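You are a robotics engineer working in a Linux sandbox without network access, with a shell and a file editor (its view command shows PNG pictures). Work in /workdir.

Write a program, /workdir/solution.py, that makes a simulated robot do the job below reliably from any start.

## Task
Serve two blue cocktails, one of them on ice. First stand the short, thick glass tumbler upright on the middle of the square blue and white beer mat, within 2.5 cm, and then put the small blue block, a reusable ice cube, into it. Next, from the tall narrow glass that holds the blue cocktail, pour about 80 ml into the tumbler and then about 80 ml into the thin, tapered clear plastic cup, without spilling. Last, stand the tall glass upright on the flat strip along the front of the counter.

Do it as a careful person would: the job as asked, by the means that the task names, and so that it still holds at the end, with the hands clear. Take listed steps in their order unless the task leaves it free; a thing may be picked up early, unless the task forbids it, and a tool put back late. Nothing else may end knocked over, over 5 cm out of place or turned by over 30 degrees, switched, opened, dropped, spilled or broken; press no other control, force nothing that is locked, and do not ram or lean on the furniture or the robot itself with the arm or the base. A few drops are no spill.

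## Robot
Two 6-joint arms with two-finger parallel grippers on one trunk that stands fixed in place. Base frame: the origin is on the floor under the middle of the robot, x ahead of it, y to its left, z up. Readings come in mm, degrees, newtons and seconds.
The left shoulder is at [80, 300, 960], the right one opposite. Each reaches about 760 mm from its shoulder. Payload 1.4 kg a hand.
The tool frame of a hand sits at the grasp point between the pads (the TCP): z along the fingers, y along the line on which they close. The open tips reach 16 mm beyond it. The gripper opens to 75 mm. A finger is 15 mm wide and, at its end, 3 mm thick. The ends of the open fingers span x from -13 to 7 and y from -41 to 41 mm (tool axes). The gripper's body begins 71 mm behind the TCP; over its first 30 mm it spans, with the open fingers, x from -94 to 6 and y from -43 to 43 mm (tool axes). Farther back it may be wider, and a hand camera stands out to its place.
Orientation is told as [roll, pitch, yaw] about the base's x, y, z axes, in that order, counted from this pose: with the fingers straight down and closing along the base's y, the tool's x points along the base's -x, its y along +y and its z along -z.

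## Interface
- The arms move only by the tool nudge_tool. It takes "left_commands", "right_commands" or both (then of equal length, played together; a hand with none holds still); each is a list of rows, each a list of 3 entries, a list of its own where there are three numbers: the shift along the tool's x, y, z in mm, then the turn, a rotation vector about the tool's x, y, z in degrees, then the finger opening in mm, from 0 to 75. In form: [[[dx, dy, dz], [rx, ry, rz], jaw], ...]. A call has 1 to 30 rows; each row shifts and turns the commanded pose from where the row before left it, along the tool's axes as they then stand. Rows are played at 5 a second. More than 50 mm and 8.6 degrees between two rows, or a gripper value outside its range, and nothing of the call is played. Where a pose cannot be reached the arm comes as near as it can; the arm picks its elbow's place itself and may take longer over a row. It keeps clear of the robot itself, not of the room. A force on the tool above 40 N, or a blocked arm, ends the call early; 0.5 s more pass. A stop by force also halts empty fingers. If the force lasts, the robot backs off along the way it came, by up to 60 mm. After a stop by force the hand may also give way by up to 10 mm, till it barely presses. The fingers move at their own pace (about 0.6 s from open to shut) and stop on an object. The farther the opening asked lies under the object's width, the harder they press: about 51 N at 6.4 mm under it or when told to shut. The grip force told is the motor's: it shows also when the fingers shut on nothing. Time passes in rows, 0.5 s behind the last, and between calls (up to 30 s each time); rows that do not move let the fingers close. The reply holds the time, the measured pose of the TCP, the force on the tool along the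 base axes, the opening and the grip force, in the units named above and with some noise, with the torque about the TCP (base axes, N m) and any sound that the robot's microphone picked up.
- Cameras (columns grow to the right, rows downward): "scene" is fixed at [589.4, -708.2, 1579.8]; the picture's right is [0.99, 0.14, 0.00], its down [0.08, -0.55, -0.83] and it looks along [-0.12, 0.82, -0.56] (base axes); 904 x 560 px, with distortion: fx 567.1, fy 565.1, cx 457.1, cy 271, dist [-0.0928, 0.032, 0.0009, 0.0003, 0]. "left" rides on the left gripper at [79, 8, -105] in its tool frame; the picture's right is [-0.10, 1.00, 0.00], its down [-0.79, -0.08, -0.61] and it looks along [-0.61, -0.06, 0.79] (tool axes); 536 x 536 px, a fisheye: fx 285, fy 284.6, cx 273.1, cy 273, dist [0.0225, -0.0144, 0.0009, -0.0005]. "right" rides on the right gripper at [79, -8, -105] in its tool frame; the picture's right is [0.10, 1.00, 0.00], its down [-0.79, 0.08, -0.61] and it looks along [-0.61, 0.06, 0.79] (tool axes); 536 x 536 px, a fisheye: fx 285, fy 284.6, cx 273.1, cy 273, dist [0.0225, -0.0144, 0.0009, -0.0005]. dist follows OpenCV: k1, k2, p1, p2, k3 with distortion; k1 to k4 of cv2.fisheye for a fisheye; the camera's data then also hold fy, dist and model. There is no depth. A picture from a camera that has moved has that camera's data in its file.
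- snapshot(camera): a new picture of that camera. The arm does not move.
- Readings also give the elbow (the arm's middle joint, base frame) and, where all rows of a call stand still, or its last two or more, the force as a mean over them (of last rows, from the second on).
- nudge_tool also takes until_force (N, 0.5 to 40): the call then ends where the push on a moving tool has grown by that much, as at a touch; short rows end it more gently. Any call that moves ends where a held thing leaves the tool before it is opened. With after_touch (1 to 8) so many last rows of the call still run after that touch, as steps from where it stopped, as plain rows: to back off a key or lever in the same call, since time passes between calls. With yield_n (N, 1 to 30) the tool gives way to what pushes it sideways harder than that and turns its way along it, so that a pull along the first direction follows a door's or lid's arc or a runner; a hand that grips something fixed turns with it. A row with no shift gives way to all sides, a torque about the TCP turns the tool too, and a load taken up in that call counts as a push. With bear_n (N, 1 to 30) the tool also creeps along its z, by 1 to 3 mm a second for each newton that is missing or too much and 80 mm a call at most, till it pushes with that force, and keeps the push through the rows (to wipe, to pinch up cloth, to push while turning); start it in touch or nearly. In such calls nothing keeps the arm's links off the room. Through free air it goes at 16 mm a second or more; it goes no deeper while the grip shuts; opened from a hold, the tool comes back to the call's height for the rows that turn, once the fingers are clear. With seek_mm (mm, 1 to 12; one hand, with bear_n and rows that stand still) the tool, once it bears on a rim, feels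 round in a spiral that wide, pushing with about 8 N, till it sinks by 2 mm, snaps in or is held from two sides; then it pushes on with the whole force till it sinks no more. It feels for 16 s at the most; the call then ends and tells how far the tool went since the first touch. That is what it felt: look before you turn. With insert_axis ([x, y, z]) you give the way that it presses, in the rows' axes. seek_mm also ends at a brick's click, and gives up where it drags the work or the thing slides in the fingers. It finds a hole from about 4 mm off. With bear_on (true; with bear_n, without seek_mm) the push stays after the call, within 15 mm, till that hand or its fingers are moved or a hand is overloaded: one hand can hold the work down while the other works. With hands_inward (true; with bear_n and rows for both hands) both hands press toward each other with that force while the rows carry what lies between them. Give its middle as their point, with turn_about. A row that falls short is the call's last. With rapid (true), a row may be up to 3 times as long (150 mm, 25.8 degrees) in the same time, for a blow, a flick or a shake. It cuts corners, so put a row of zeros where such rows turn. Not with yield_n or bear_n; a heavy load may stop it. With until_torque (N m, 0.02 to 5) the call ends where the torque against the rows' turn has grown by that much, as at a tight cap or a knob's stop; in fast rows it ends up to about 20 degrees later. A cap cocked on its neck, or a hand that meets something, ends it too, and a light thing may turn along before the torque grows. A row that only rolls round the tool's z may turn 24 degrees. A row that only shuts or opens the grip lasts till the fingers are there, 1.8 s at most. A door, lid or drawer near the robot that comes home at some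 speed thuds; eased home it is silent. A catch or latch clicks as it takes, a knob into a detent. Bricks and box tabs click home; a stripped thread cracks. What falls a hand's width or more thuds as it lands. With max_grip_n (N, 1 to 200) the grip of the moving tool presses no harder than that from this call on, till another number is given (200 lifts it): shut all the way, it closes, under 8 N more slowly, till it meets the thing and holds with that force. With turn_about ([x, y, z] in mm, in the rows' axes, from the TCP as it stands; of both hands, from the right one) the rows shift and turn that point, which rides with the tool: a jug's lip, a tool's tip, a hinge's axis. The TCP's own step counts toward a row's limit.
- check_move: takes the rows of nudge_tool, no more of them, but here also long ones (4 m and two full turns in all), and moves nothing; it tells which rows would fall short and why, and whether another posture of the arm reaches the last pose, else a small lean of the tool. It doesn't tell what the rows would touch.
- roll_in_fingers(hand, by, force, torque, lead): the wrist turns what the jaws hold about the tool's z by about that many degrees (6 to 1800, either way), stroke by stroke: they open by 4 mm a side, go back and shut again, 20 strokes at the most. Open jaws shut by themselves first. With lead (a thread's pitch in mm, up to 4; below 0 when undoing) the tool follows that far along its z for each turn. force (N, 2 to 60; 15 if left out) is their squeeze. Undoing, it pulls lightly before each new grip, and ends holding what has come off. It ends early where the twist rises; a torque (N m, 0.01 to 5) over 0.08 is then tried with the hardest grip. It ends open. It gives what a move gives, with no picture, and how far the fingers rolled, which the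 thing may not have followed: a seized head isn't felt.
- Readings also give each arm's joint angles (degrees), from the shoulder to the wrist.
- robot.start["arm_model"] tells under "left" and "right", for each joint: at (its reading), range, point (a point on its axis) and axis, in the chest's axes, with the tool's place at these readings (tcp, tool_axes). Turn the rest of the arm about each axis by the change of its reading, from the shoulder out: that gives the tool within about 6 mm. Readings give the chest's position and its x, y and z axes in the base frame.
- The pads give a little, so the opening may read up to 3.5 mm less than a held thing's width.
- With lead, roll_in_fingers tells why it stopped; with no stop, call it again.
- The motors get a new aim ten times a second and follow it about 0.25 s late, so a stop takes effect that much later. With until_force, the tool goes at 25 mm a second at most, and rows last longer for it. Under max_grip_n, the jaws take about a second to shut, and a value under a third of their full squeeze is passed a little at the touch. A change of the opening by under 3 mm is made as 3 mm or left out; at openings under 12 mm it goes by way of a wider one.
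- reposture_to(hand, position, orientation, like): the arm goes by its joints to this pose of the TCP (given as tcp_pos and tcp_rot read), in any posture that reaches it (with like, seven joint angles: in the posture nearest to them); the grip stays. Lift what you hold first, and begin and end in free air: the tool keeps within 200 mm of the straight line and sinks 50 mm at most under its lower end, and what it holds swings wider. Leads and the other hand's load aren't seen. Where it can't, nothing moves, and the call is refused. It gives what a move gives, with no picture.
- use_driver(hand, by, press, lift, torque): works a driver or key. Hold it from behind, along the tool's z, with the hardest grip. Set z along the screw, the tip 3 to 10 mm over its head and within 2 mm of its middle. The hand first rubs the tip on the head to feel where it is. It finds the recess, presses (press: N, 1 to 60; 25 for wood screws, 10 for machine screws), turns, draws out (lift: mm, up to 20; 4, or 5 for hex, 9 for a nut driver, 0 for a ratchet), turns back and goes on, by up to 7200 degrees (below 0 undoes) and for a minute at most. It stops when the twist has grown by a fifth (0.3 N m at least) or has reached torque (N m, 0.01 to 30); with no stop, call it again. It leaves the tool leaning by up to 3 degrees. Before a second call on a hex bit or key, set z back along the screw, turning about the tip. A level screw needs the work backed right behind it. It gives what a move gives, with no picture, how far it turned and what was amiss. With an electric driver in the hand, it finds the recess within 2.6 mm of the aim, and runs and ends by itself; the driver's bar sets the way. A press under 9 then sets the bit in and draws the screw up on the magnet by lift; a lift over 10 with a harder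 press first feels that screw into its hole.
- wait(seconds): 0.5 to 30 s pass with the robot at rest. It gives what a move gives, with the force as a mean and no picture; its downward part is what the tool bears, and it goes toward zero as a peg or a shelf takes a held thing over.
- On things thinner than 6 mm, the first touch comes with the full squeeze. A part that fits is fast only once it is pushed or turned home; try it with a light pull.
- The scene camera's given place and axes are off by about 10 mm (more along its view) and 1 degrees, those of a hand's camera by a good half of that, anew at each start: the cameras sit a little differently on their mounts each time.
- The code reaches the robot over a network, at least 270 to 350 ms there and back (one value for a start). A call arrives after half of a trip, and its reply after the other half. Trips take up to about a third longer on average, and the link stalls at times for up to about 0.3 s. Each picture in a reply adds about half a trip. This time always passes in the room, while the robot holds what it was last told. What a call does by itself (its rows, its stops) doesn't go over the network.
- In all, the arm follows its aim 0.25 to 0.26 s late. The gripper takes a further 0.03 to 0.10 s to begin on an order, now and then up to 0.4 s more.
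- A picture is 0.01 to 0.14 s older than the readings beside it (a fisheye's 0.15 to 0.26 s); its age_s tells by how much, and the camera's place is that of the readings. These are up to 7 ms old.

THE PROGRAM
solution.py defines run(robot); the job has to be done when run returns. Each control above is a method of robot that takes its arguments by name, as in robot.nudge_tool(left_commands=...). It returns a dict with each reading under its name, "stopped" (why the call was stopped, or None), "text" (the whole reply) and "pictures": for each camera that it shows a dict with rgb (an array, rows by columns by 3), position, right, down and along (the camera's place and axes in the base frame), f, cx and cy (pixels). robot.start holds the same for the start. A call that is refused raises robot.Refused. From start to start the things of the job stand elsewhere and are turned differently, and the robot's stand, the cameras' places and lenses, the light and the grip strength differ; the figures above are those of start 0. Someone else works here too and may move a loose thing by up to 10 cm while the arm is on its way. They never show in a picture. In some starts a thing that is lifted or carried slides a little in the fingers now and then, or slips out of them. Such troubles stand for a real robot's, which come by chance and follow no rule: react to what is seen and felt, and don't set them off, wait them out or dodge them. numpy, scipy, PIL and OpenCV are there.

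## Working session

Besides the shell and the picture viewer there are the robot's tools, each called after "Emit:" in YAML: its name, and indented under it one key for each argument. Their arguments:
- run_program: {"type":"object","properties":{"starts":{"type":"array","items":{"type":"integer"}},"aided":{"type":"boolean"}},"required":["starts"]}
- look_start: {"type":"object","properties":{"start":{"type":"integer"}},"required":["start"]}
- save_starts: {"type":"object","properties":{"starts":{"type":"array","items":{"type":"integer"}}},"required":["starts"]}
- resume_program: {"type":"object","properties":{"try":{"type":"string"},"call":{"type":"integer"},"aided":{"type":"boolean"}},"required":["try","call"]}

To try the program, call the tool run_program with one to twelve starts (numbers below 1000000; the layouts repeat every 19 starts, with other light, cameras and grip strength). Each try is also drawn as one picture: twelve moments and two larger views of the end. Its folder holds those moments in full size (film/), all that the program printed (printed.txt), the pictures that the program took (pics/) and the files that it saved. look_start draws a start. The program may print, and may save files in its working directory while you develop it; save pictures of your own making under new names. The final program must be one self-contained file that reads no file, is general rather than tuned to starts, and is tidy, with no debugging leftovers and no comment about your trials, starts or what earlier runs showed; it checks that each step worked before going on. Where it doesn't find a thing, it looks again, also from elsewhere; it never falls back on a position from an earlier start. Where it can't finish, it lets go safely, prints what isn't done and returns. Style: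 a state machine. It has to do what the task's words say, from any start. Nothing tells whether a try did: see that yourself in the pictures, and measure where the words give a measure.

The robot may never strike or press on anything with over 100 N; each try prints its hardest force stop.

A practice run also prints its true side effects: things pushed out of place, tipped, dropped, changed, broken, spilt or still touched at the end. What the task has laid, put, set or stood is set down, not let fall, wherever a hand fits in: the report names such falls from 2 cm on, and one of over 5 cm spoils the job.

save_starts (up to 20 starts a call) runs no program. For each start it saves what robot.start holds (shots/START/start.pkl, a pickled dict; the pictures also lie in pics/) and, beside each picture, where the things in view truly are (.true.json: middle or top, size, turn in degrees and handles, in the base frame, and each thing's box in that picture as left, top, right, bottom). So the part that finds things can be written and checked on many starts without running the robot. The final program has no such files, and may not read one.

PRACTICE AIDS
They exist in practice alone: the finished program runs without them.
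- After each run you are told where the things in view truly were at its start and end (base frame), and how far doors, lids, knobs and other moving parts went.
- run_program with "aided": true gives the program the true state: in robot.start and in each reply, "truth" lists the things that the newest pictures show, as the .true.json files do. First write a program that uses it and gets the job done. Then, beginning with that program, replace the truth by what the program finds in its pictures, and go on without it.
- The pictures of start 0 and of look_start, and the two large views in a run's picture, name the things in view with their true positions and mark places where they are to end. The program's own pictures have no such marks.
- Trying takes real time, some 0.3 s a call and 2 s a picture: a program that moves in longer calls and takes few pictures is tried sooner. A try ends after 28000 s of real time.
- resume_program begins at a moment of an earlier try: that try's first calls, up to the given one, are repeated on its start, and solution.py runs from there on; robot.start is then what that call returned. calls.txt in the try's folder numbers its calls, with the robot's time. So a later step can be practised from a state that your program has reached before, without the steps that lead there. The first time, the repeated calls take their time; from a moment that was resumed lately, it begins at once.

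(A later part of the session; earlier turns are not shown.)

```bash
cd /workdir/dev && cat > tcup4.py <<'E'
from util import *
m=module(); D=sum([pickle.load(open(f,'rb')) for f in glob.glob('/tmp/cdata*.pkl')],[]); ims=[]
for d in D:
    if d['name'][4:] not in '0:012 0:027 0:046 0:087 0:115 1:040 1:092 17:019 17:074 17:117 5:011 5:068 5:073 5:086 5:103 5:189'.split(): continue
    v=m.View(load(d['file'])); v.position,v.axes=d['pose']; c0=v.project(d['P'][:3]+75*m.UP)
    S=[m.Sighting(*s) for s in d['S']]; S=[s for s in S if abs(s.place[2]-895)<25 and np.hypot(*s.tilt)<11 and np.linalg.norm(v.project(s.place[:3]+75*m.UP)-c0)*d['d']/285>14]
    s=max(S,key=lambda s:s.score); _,px,_=drawn(m,m.CUP,v,s.place,s.tilt); c=px.mean(0).astype(int)
    im=cv2.copyMakeBorder(dots(big(v,2),px[::2]),200,200,200,200,0)[c[1]*2+50:c[1]*2+350,c[0]*2:c[0]*2+400]; ims.append(label(im[::-1,::-1].copy(),d['name']+' %.2f z%.0f t%.0f'%(s.score,s.place[2]-895,np.hypot(*s.tilt))))
save(ims,4)
E
python tcup4.py
```

```text
(no output)
```

View /tmp/a.png

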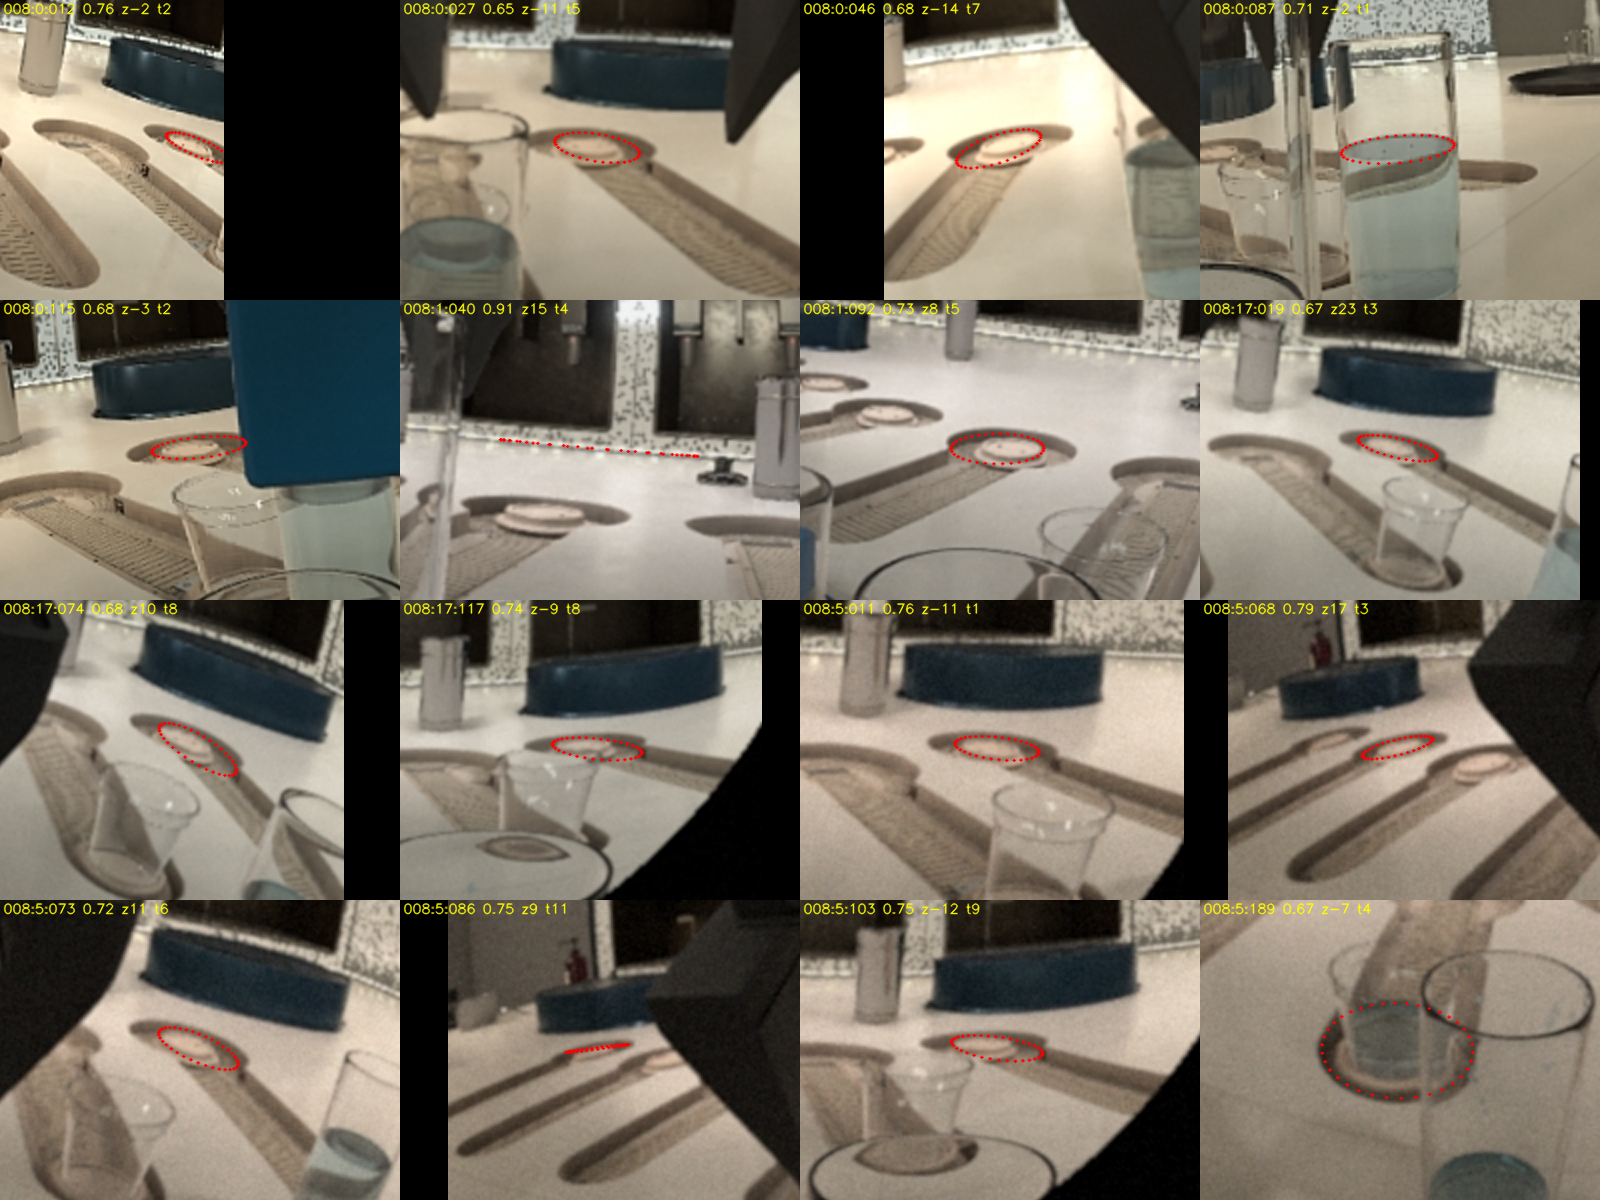

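```bash
cd /workdir/dev && cat > tcup3.py <<'E'
from util import *
from scipy.ndimage import uniform_filter1d as uf
m=module(); D=sum([pickle.load(open(f,'rb')) for f in glob.glob('/tmp/cdata*.pkl')],[])
def ringpx(v,s,r=41,dz=0,n=180):
    fr=m.turn([*s.tilt,0]); a=np.arange(n)*360/n
    px=v.project((r*m.heading(a)+(dz-.5)*m.UP)@fr.T+s.place[:3]+75*m.UP); return px,m.across(np.roll(px,-1,0)-np.roll(px,1,0))
def score(v,s,win=5,c=0.02,fl=1.8,tol=.75):
    px,n=ringpx(v,s); offs=np.arange(-3,3.1,.25)
    def prof(k): return uf(m.sample(v.channels['dark'],px[:,None]+(offs+k)[None,:,None]*n[:,None]),win,axis=0,mode='wrap')
    a,b,e=prof(-fl),prof(0),prof(fl); vis=v.sees(px); w=max(vis.sum(),.7*len(px))
    resp=b-(a+e)/2; st=b-np.maximum(a,e); k=np.argmax(resp,1); i=np.arange(len(k))
    hit=(np.abs(offs[k])<=tol)*np.clip(st[i,k]/c,0,1)
    wide=(m.sample(v.channels['dark'],px[:,None]+np.array([-5,5])[None,:,None]*n[:,None])); same=np.abs(uf(wide[:,0]-wide[:,1],win,mode='wrap'))
    return np.array([hit@vis/w,(hit*(same<.15))@vis/w,((np.abs(offs[k])<=tol)*np.clip(resp[i,k]/c,0,1))@vis/w])
TR=[];FA=[];NF=[]
for d in D:
    v=m.View(load(d['file'])); v.position,v.axes=d['pose']; v.usable=np.unpackbits(d['usable'])[:536*536].reshape(536,536)
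    c0=v.project(d['P'][:3]+75*m.UP); t=[];f=[]
    for s in d['S']:
        s=m.Sighting(*s); z=s.place[2]-895; ray=v.position-s.place[:3]-75*m.UP; dd=np.linalg.norm(ray); sl=np.degrees(np.arcsin(ray[2]/dd))
        if abs(z)>25 or np.hypot(*s.tilt)>7 or sl<19 or dd>430: continue
        e=np.linalg.norm(v.project(s.place[:3]+75*m.UP)-c0)*d['d']/285; row=np.r_[s.score,score(v,s),score(v,s,9,.015,1.8,.5),z,e,dd,sl]
        (t if e<20 and d['vis']>.3 else f).append(row)
    if d['vis']>.6 and d['d']<420 and d['sl']>20: TR.append(max(t,key=lambda r:r[1]) if t else np.zeros(11))
    if f: FA.append(max(f,key=lambda r:r[1])); NF.append(d['name'])
TR,FA=np.array(TR),np.array(FA); print(len(TR),len(FA))
for q in(0,5,15,50): print('true',q,np.percentile(TR,q,0)[:7])
for q in(50,90,100): print('false',q,np.percentile(FA,q,0)[:7])
for k in np.argsort(-FA[:,1])[:6]: print(NF[k],FA[k])
E
python tcup3.py
```

```text
44 17
true 0 [0.4  0.4  0.21 0.51 0.38 0.21 0.45]
true 5 [0.46 0.53 0.33 0.67 0.41 0.28 0.51]
true 15 [0.56 0.57 0.46 0.71 0.51 0.37 0.63]
true 50 [0.71 0.84 0.74 0.94 0.79 0.68 0.86]
false 50 [0.44 0.34 0.16 0.54 0.33 0.15 0.47]
false 90 [0.56 0.45 0.27 0.67 0.46 0.28 0.65]
false 100 [0.67 0.48 0.31 0.75 0.52 0.3  0.78]
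008:1:051 [  0.56   0.48   0.21   0.67   0.52   0.22   0.72  17.24  68.58 315.03  19.39]
008:0:042 [  0.52   0.45   0.11   0.54   0.4    0.08   0.45   8.84 648.29 304.18  21.04]
008:0:034 [  0.56   0.45   0.19   0.56   0.36   0.15   0.46   4.76 587.91 296.06  20.95]
008:0:068 [  0.53   0.45   0.13   0.56   0.49   0.13   0.55  23.48  77.01 340.71  19.56]
008:0:117 [  0.47   0.41   0.15   0.54   0.43   0.16   0.49  13.69 144.66 369.8   19.06]
008:1:071 [  0.5    0.41   0.16   0.58   0.37   0.14   0.54  19.41  89.1  371.75  19.14]
```

```bash
cd /workdir && python - <<'E'
s=open('src/c_shapes.py').read()
s=s.replace('''    def reaches(self, view, place):
        """How far to look for the outline in each round of a fit, in pixels."""''','''    def marks(self, view, pixels, normals, traced):
        """How surely the outline shows at each of its fitted pixels."""
        return traced

    def measurable(self, view, places):
        """Whether a camera is near and high enough for measuring the thing at some places."""
        rays = view.position - places[..., :3] - self.height * UP
        steep = unit(rays)[..., 2] > np.sin(np.radians(self.lowest_view - 2))
        return steep & (np.linalg.norm(rays, axis=-1) < 470) | (not view.fisheye)

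    def reaches(self, view, place):
        """How far to look for the outline in each round of a fit, in pixels."""''')
s=s.replace("places = places[view.sees(view.project(places[:, :3] + self.height * UP))]","places = places[view.sees(view.project(places[:, :3] + self.height * UP)) & self.measurable(view, places)]")
s=s.replace('''    def scores(self, view, places):
        return line_scores(view, self, places, self.slack) + 0.5''','''    def marks(self, view, pixels, normals, traced):
        """Only a thin dark line that lies right on the ring counts, and best so on an even ground."""
        steps = np.arange(-20, 21) / 4
        profile = profiles(view, self, pixels, normals, steps, np.arange(-3, 4))
        before, here, after = profile[:, 1:26], profile[:, 8:33], profile[:, 15:40]
        best = np.arange(len(pixels)), np.argmax(here - (before + after) / 2, 1)
        marks = (np.abs(best[1] - 12) <= 3) * np.clip((here - np.maximum(before, after))[best] / 0.02, 0, 1)
        return (0.12 + marks * np.where(np.abs(profile[:, 0] - profile[:, -1]) < 0.15, 1, 0.5)) * view.sees(pixels)

    def scores(self, view, places):
        return line_scores(view, self, places, self.slack) + 0.5''')
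s=s.replace('''def trace(view, shape, pixels, normals, reach, flank):''','''def profiles(view, shape, pixels, normals, steps, spread=(-1, 0, 1)):
    """The picture across an outline at each of its pixels, averaged a little way along it."""
    path = pixels[:, None] + steps[None, :, None] * normals[:, None]
    return np.mean([sample(view.channels[shape.channel], path + k * across(normals)[:, None]) for k in spread], 0)


def trace(view, shape, pixels, normals, reach, flank):''')
s=s.replace('''    path = pixels[:, None] + steps[None, :, None] * normals[:, None]
    profile = sum(sample(view.channels[shape.channel], path + k * across(normals)[:, None]) for k in (-1, 0, 1)) / 3
''','''    profile = profiles(view, shape, pixels, normals, steps)
''')
s=s.replace('''    visible = max(np.sum(view.sees(pixels)), 0.7 * len(pixels))
    score = np.sum(weights * (np.abs(residuals(x)) < 1.0)) / visible
''','''    marks = shape.marks(view, pixels_for(local, x), normals, weights * (np.abs(residuals(x)) < 1.0))
    score = marks.sum() / max(np.sum(view.sees(pixels)), 0.7 * len(pixels))
''')
i=s.index('def find(view')
s=s[:i]+'''def find(view, shape, region, lifts, leeway, expected=None):
    """Sightings of an upright shape within a region ((x, y) to (x, y)) or at an expected place, the best first.

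    It is sought at the given `lifts` above its true height, and may turn out to seem `leeway` above or below it.
    """
    level = COUNTER + shape.foot
    places = shape.candidates(view, np.array(region, float), level + np.array(lifts, float))
    if expected is not None:
        places.append(expected)
    sightings = [fit(view, shape, place, shape.reaches(view, place)) for place in places]
    return sorted((s for s in sightings
                   if abs(s.place[2] - level) < leeway and np.hypot(*s.tilt) < 11 and shape.measurable(view, s.place)),
                  key=lambda s: 0.15 * abs(s.place[2] - level) / leeway - s.score)
'''
open('src/c_shapes.py','w').write(s)
E
cd dev; cat > tcup5.py <<'E'
from util import *
m=module(); D=sum([pickle.load(open(f,'rb')) for f in glob.glob('/tmp/cdata*.pkl')],[]); TR=[];FA=[]
for d in D:
    v=m.View(load(d['file'])); v.position,v.axes=d['pose']; v.usable=np.unpackbits(d['usable'])[:536*536].reshape(536,536)
    c0=v.project(d['P'][:3]+75*m.UP); t=[0];f=[0]
    for s in m.find(v,m.CUP,np.array([[560,-450],[830,450.]]) if d['vis']<.3 else d['P'][:2]+np.array([[-130],[130]]),(-16,0,16),30):
        e=np.linalg.norm(v.project(s.place[:3]+75*m.UP)-c0)*d['d']/285
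        (t if e<22 and d['vis']>.3 else f).append(s.score)
    if d['vis']>.6 and d['d']<420 and d['sl']>20: TR.append((round(max(t),2),d['name'],round(d['vis'],1),int(d['d'])))
    FA.append((round(max(f),2),d['name']))
print(len(TR),np.median([t[0] for t in TR]),sorted(TR)[:10]); print(sorted(FA)[-6:])
E
python tcup5.py
```

```text
44 0.9 [(0, '008:0:166', np.float64(0.8), 216), (0, '008:17:132', np.float64(0.9), 219), (0.5, '008:0:027', np.float64(1.0), 375), (0.52, '008:0:136', np.float64(1.0), 317), (0.55, '008:0:008', np.float64(1.0), 325), (0.56, '008:0:206', np.float64(1.0), 347), (0.58, '008:0:019', np.float64(1.0), 220), (0.64, '008:5:189', np.float64(1.0), 388), (0.65, '008:1:168', np.float64(1.0), 381), (0.66, '008:17:092', np.float64(1.0), 394)]
[(0.52, '008:0:012'), (0.57, '008:0:119'), (0.57, '008:17:027'), (0.61, '008:17:059'), (0.61, '008:5:086'), (0.64, '008:0:053')]
```

```bash
cd /workdir/dev; cat > tcup6.py <<'E'
from util import *
m=module(); D=sum([pickle.load(open(f,'rb')) for f in glob.glob('/tmp/cdata*.pkl')],[]); ims=[]
for d in D:
    if d['name'][4:] not in '0:166 17:132 0:012 0:119 17:027 17:059 5:086 0:053'.split(): continue
    v=m.View(load(d['file'])); v.position,v.axes=d['pose']; v.usable=np.unpackbits(d['usable'])[:536*536].reshape(536,536)
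    s=m.find(v,m.CUP,np.array([[560,-450],[830,450.]]) if d['vis']<.3 else d['P'][:2]+np.array([[-130],[130]]),(-16,0,16),30,d['P'] if d['vis']>.6 else None)[0]
    ray=v.position-s.place[:3]-75*m.UP
    _,px,_=drawn(m,m.CUP,v,s.place,s.tilt); c=px.mean(0).astype(int)
    im=cv2.copyMakeBorder(dots(big(v,2),px[::2]),200,200,200,200,0)[c[1]*2+50:c[1]*2+350,c[0]*2:c[0]*2+400]; ims.append(label(im[::-1,::-1].copy(),d['name']+' %.2f z%.0f t%.0f d%.0f s%.0f'%(s.score,s.place[2]-895,np.hypot(*s.tilt),np.linalg.norm(ray),np.degrees(np.arcsin(m.unit(ray)[2])))))
save(ims,4)
E
python tcup6.py
```

```text
(no output)
```

View /tmp/a.png

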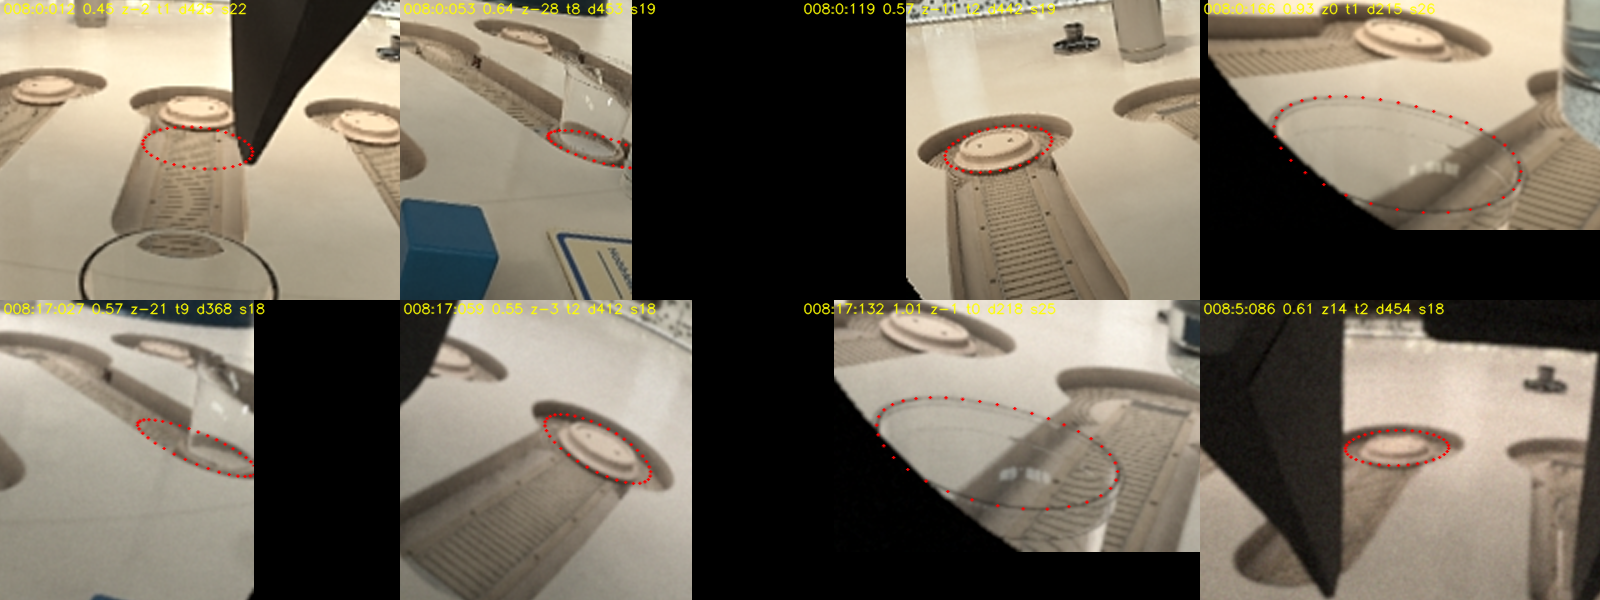

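```bash
cd /workdir && python - <<'E'
s=open('src/c_shapes.py').read()
s=s.replace('''    lowest_view = 20.0    # the least angle from above at which its outline can be measured
''','''    lowest_view = 20.0    # the least angle from above at which a hand's camera can measure it
    farthest_view = 460.0
''')
s=s.replace('''        steep = unit(rays)[..., 2] > np.sin(np.radians(self.lowest_view - 2))
        return steep & (np.linalg.norm(rays, axis=-1) < 470) | (not view.fisheye)''','''        steep = unit(rays)[..., 2] > np.sin(np.radians(self.lowest_view - 2))
        return steep & (np.linalg.norm(rays, axis=-1) < self.farthest_view) | (not view.fisheye)''')
s=s.replace("    slack = 0.8\n","    slack, lowest_view, farthest_view = 0.8, 22.0, 380.0\n")
open('src/c_shapes.py','w').write(s)
E
cd dev; cat > theld.py <<'E'
from runv import *
m=module(); ims=[]
for run in sorted(glob.glob('/workdir/runs/%s'%sys.argv[1])):
    for r,h,v,T in replay(m,run,lambda r:'place_tumbler' in r['tag']):
        if h is None or not h.load: continue
        p,A=h.true_pose(v.read_pose,h.offsets); place=np.r_[p+A@h.load.foot,0]; w=h.masked(v,h.width(),None)
        s=m.fit(w,m.TUMBLER,place,(20,10,5,3,2)); _,px,_=drawn(m,m.TUMBLER,w,s.place,s.tilt)
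        print(run[-12:],'%.2f'%s.score,(s.place-place)[:3]@m.attitude(m.bearing(A[:,1])-90,0)*[-1,1,-1],s.tilt,np.sqrt(np.diag(s.covariance)),h.load.foot,w.sees(px).mean().round(2))
        im=big(v,1); dots(im,px[w.sees(px)],1); dots(im,px[~w.sees(px)],1,(0,0,255)); ims.append(im)
save(ims[:6],3)
E
python theld.py '008*'
```

```text
s/008_start0 0.38 [32.29 18.46  5.38] [-0.62 -0.61] [21.39  3.51  2.28  0.5   0.87] [63.62 37.5  56.17] 0.79
s/008_start1 0.22 [20.75  0.77  3.77] [ 0.43 -2.44] [18.34 29.19  4.38  1.18  0.85] [74.82 37.5  49.64] 0.71
/008_start17 0.38 [-10.83 -12.     2.87] [-2.78 -0.28] [25.29 23.05  4.05  0.97  0.8 ] [57.91 37.5  63.42] 0.53
/008_start17 0.37 [-25.45   1.15   4.44] [ 1.84 -1.06] [6.37 7.68 0.7  0.54 0.51] [57.91 37.5  63.42] 0.67
s/008_start5 0.33 [ 3.64 -5.82 -0.51] [1.07 0.59] [35.18 36.92  0.5   0.48  0.46] [62.77 37.5  56.81] 0.56
```

View /tmp/a.png

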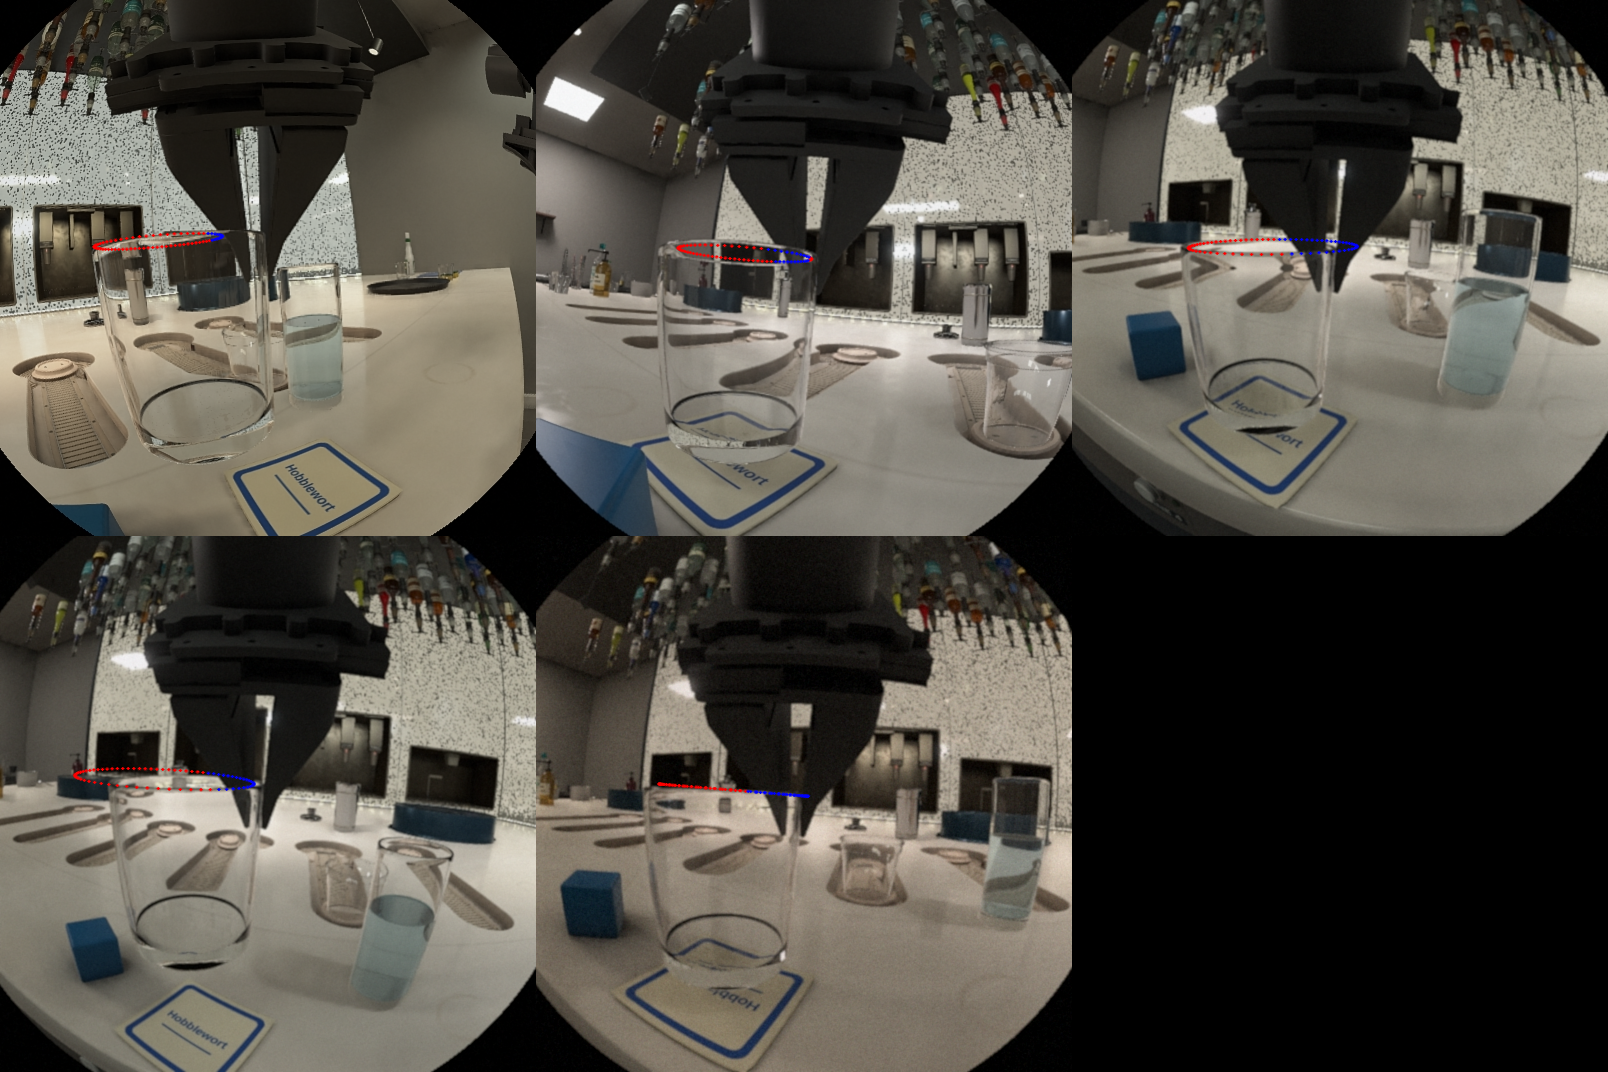

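```bash
cd /workdir && wc -l src/*.py && cat src/a_head.py src/b_view.py
```

```text
   74 src/a_head.py
   90 src/b_view.py
  284 src/c_shapes.py
   54 src/d_fingers.py
   71 src/e_arm.py
  198 src/f_hand.py
  109 src/g_map.py
  204 src/h_plan.py
   91 src/i_level.py
  199 src/j_crew.py
  274 src/k_job.py
 1648 total
"""Serve two blue cocktails, one of them on ice. Lengths are in mm, angles in degrees."""
import copy
import itertools
from typing import NamedTuple

import cv2
import numpy as np
from scipy.linalg import block_diag
from scipy.spatial.transform import Rotation

UP = np.array([0.0, 0.0, 1.0])
FINGERS_DOWN = np.diag([-1.0, 1.0, -1.0])
COUNTER = 900.0
WORK_AREA = np.array([[320.0, -650.0], [830.0, 650.0]])


class Setback(Exception):
    """A step did not go as planned."""


def turn(vector):
    """Rotation matrix for a rotation vector in degrees."""
    return cv2.Rodrigues(np.radians(np.asarray(vector, float)))[0]


def turn_vector(matrix):
    return Rotation.from_matrix(matrix).as_rotvec(degrees=True)


def heading(azimuth):
    a = np.radians(azimuth)
    return np.stack([np.cos(a), np.sin(a), np.zeros_like(a)], -1)


def bearing(vector):
    return np.degrees(np.arctan2(vector[..., 1], vector[..., 0]))


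def flat_distance(a, b):
    return float(np.hypot(a[0] - b[0], a[1] - b[1]))


def at_height(point, z):
    return np.array([point[0], point[1], z], float)


def attitude(azimuth, pitch):
    """Tool axes with the fingers `pitch` off straight down, pointing towards `azimuth`."""
    azimuth, pitch = np.broadcast_arrays(np.asarray(azimuth, float), np.radians(pitch))
    ahead, sine, cosine = heading(azimuth), np.sin(pitch)[..., None], np.cos(pitch)[..., None]
    return np.stack([-cosine * ahead - sine * UP, heading(azimuth + 90), sine * ahead - cosine * UP], -1)


def posed(points, position, axes):
    """Points given in a frame's axes, for one pose of that frame or for many."""
    return position[..., None, :] + points @ np.swapaxes(axes, -1, -2)


def combinations(*choices):
    """One flat array for each choice, together covering all their combinations."""
    return [part.ravel().astype(float) for part in np.meshgrid(*choices, indexing="ij")]


def unit(vectors):
    return vectors / (np.linalg.norm(vectors, axis=-1, keepdims=True) + 1e-12)


def dot(a, b):
    return np.sum(a * b, -1)


def across(vectors):
    """Unit normals of directions in a picture."""
    return unit(np.stack([-vectors[..., 1], vectors[..., 0]], -1))


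# ---------------------------------------------------------------- pictures

def sample(image, pixels):
    """Bilinear values of a one-channel picture at an array of pixel positions."""
    grid = np.ascontiguousarray(pixels, np.float32).reshape(-1, pixels.shape[-2], 2)
    parts = [cv2.remap(image, grid[i:i + 30000], None, cv2.INTER_LINEAR, borderMode=cv2.BORDER_REPLICATE)
             for i in range(0, len(grid), 30000)]
    return np.concatenate(parts).reshape(pixels.shape[:-1])


class View:
    """One picture with its lens, its pose and the channels in which things are sought."""

    def __init__(self, picture):
        self.position = np.array(picture["position"], float)
        u, _, vt = np.linalg.svd(np.array([picture["right"], picture["down"], picture["along"]], float).T)
        self.axes = u @ vt
        self.focal = np.array([picture["f"], picture.get("fy", picture["f"])], float)
        self.middle = np.array([picture["cx"], picture["cy"]], float)
        self.dist = np.array(picture.get("dist", np.zeros(5)), float)
        self.fisheye = picture.get("model") == "fisheye"
        self.tilt_play = 4.0 if self.fisheye else 0.5
        self.rgb = np.asarray(picture["rgb"])[..., :3].astype(np.float32)
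        self.size = np.array(self.rgb.shape[1::-1])
        smooth = cv2.GaussianBlur(self.rgb, (0, 0), 0.6)
        red, green, blue = cv2.split(smooth)
        self.channels = {
            "dark": -np.log(smooth.mean(2) + 12),
            "bright": np.log(smooth.mean(2) + 12),
            "shade": -smooth.mean(2) / (np.percentile(smooth[::8, ::8], 75) + 1),
            "blue": (blue - red) / (blue + red + 25),
            "not red": -(red / (cv2.dilate(cv2.blur(red, (5, 5)), np.ones((15, 15))) + 20)) ** 2,
        }
        self.usable = np.zeros(self.rgb.shape[:2], np.uint8)
        self.usable[3:-3, 3:-3] = 1
        if self.fisheye:
            lit = cv2.blur(self.rgb.max(2), (3, 3)) > 5
            rows, cols = np.indices(lit.shape)
            outer = np.hypot(cols - self.middle[0], rows - self.middle[1]) > 0.5 * self.size[0]
            self.usable[cv2.dilate((outer & ~lit).astype(np.uint8), np.ones((11, 11))) > 0] = 0

    def lens(self, points):
        """Pixels of points given in the camera's axes."""
        x, y, z = np.moveaxis(points, -1, 0)
        k = self.dist.tolist()
        if self.fisheye:
            r = np.hypot(x, y) + 1e-9
            t = np.arctan2(r, z)
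            s = t * t
            gain = t * (1 + s * (k[0] + s * (k[1] + s * (k[2] + s * k[3])))) / r
            a, b = x * gain, y * gain
        else:
            z = np.maximum(z, 1.0)
            x, y = x / z, y / z
            s = np.minimum(x * x + y * y, 2.0)
            gain = 1 + s * (k[0] + s * (k[1] + s * k[4]))
            a = x * gain + 2 * k[2] * x * y + k[3] * (s + 2 * x * x)
            b = y * gain + k[2] * (s + 2 * y * y) + 2 * k[3] * x * y
        return np.stack([a, b], -1) * self.focal.astype(a.dtype) + self.middle.astype(a.dtype)

    def project(self, points):
        return self.lens((points - self.position.astype(points.dtype)) @ self.axes.astype(points.dtype))

    def rays(self, pixels):
        """Unit directions, in the base frame, of the rays through pixels."""
        wanted = (np.asarray(pixels, float) - self.middle) / self.focal
        flat = wanted.copy()
        for _ in range(8):
            r = np.linalg.norm(flat, axis=-1, keepdims=True) + 1e-12
            if self.fisheye:
                ray = np.concatenate([flat / r * np.sin(r), np.cos(r)], -1)
            else:
                ray = np.concatenate([flat, np.ones_like(r)], -1)
            flat = flat + wanted - (self.lens(ray) - self.middle) / self.focal
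        return unit(ray) @ self.axes.T

    def sees(self, pixels):
        index = np.clip(np.rint(pixels).astype(int), 0, self.size - 1)
        return self.usable[index[..., 1], index[..., 0]] > 0

    def hide(self, pixels, margin=4):
        """Marks the convex hull of some pixels as not to be used."""
        hull = cv2.convexHull(np.rint(np.clip(pixels, -2000, 2000)).astype(np.int32))
        cv2.fillConvexPoly(self.usable, hull, 0)
        cv2.polylines(self.usable, [hull], True, 0, 2 * margin)

    def pixel_size(self, point):
        return float(np.linalg.norm(point - self.position) / self.focal[0])
```

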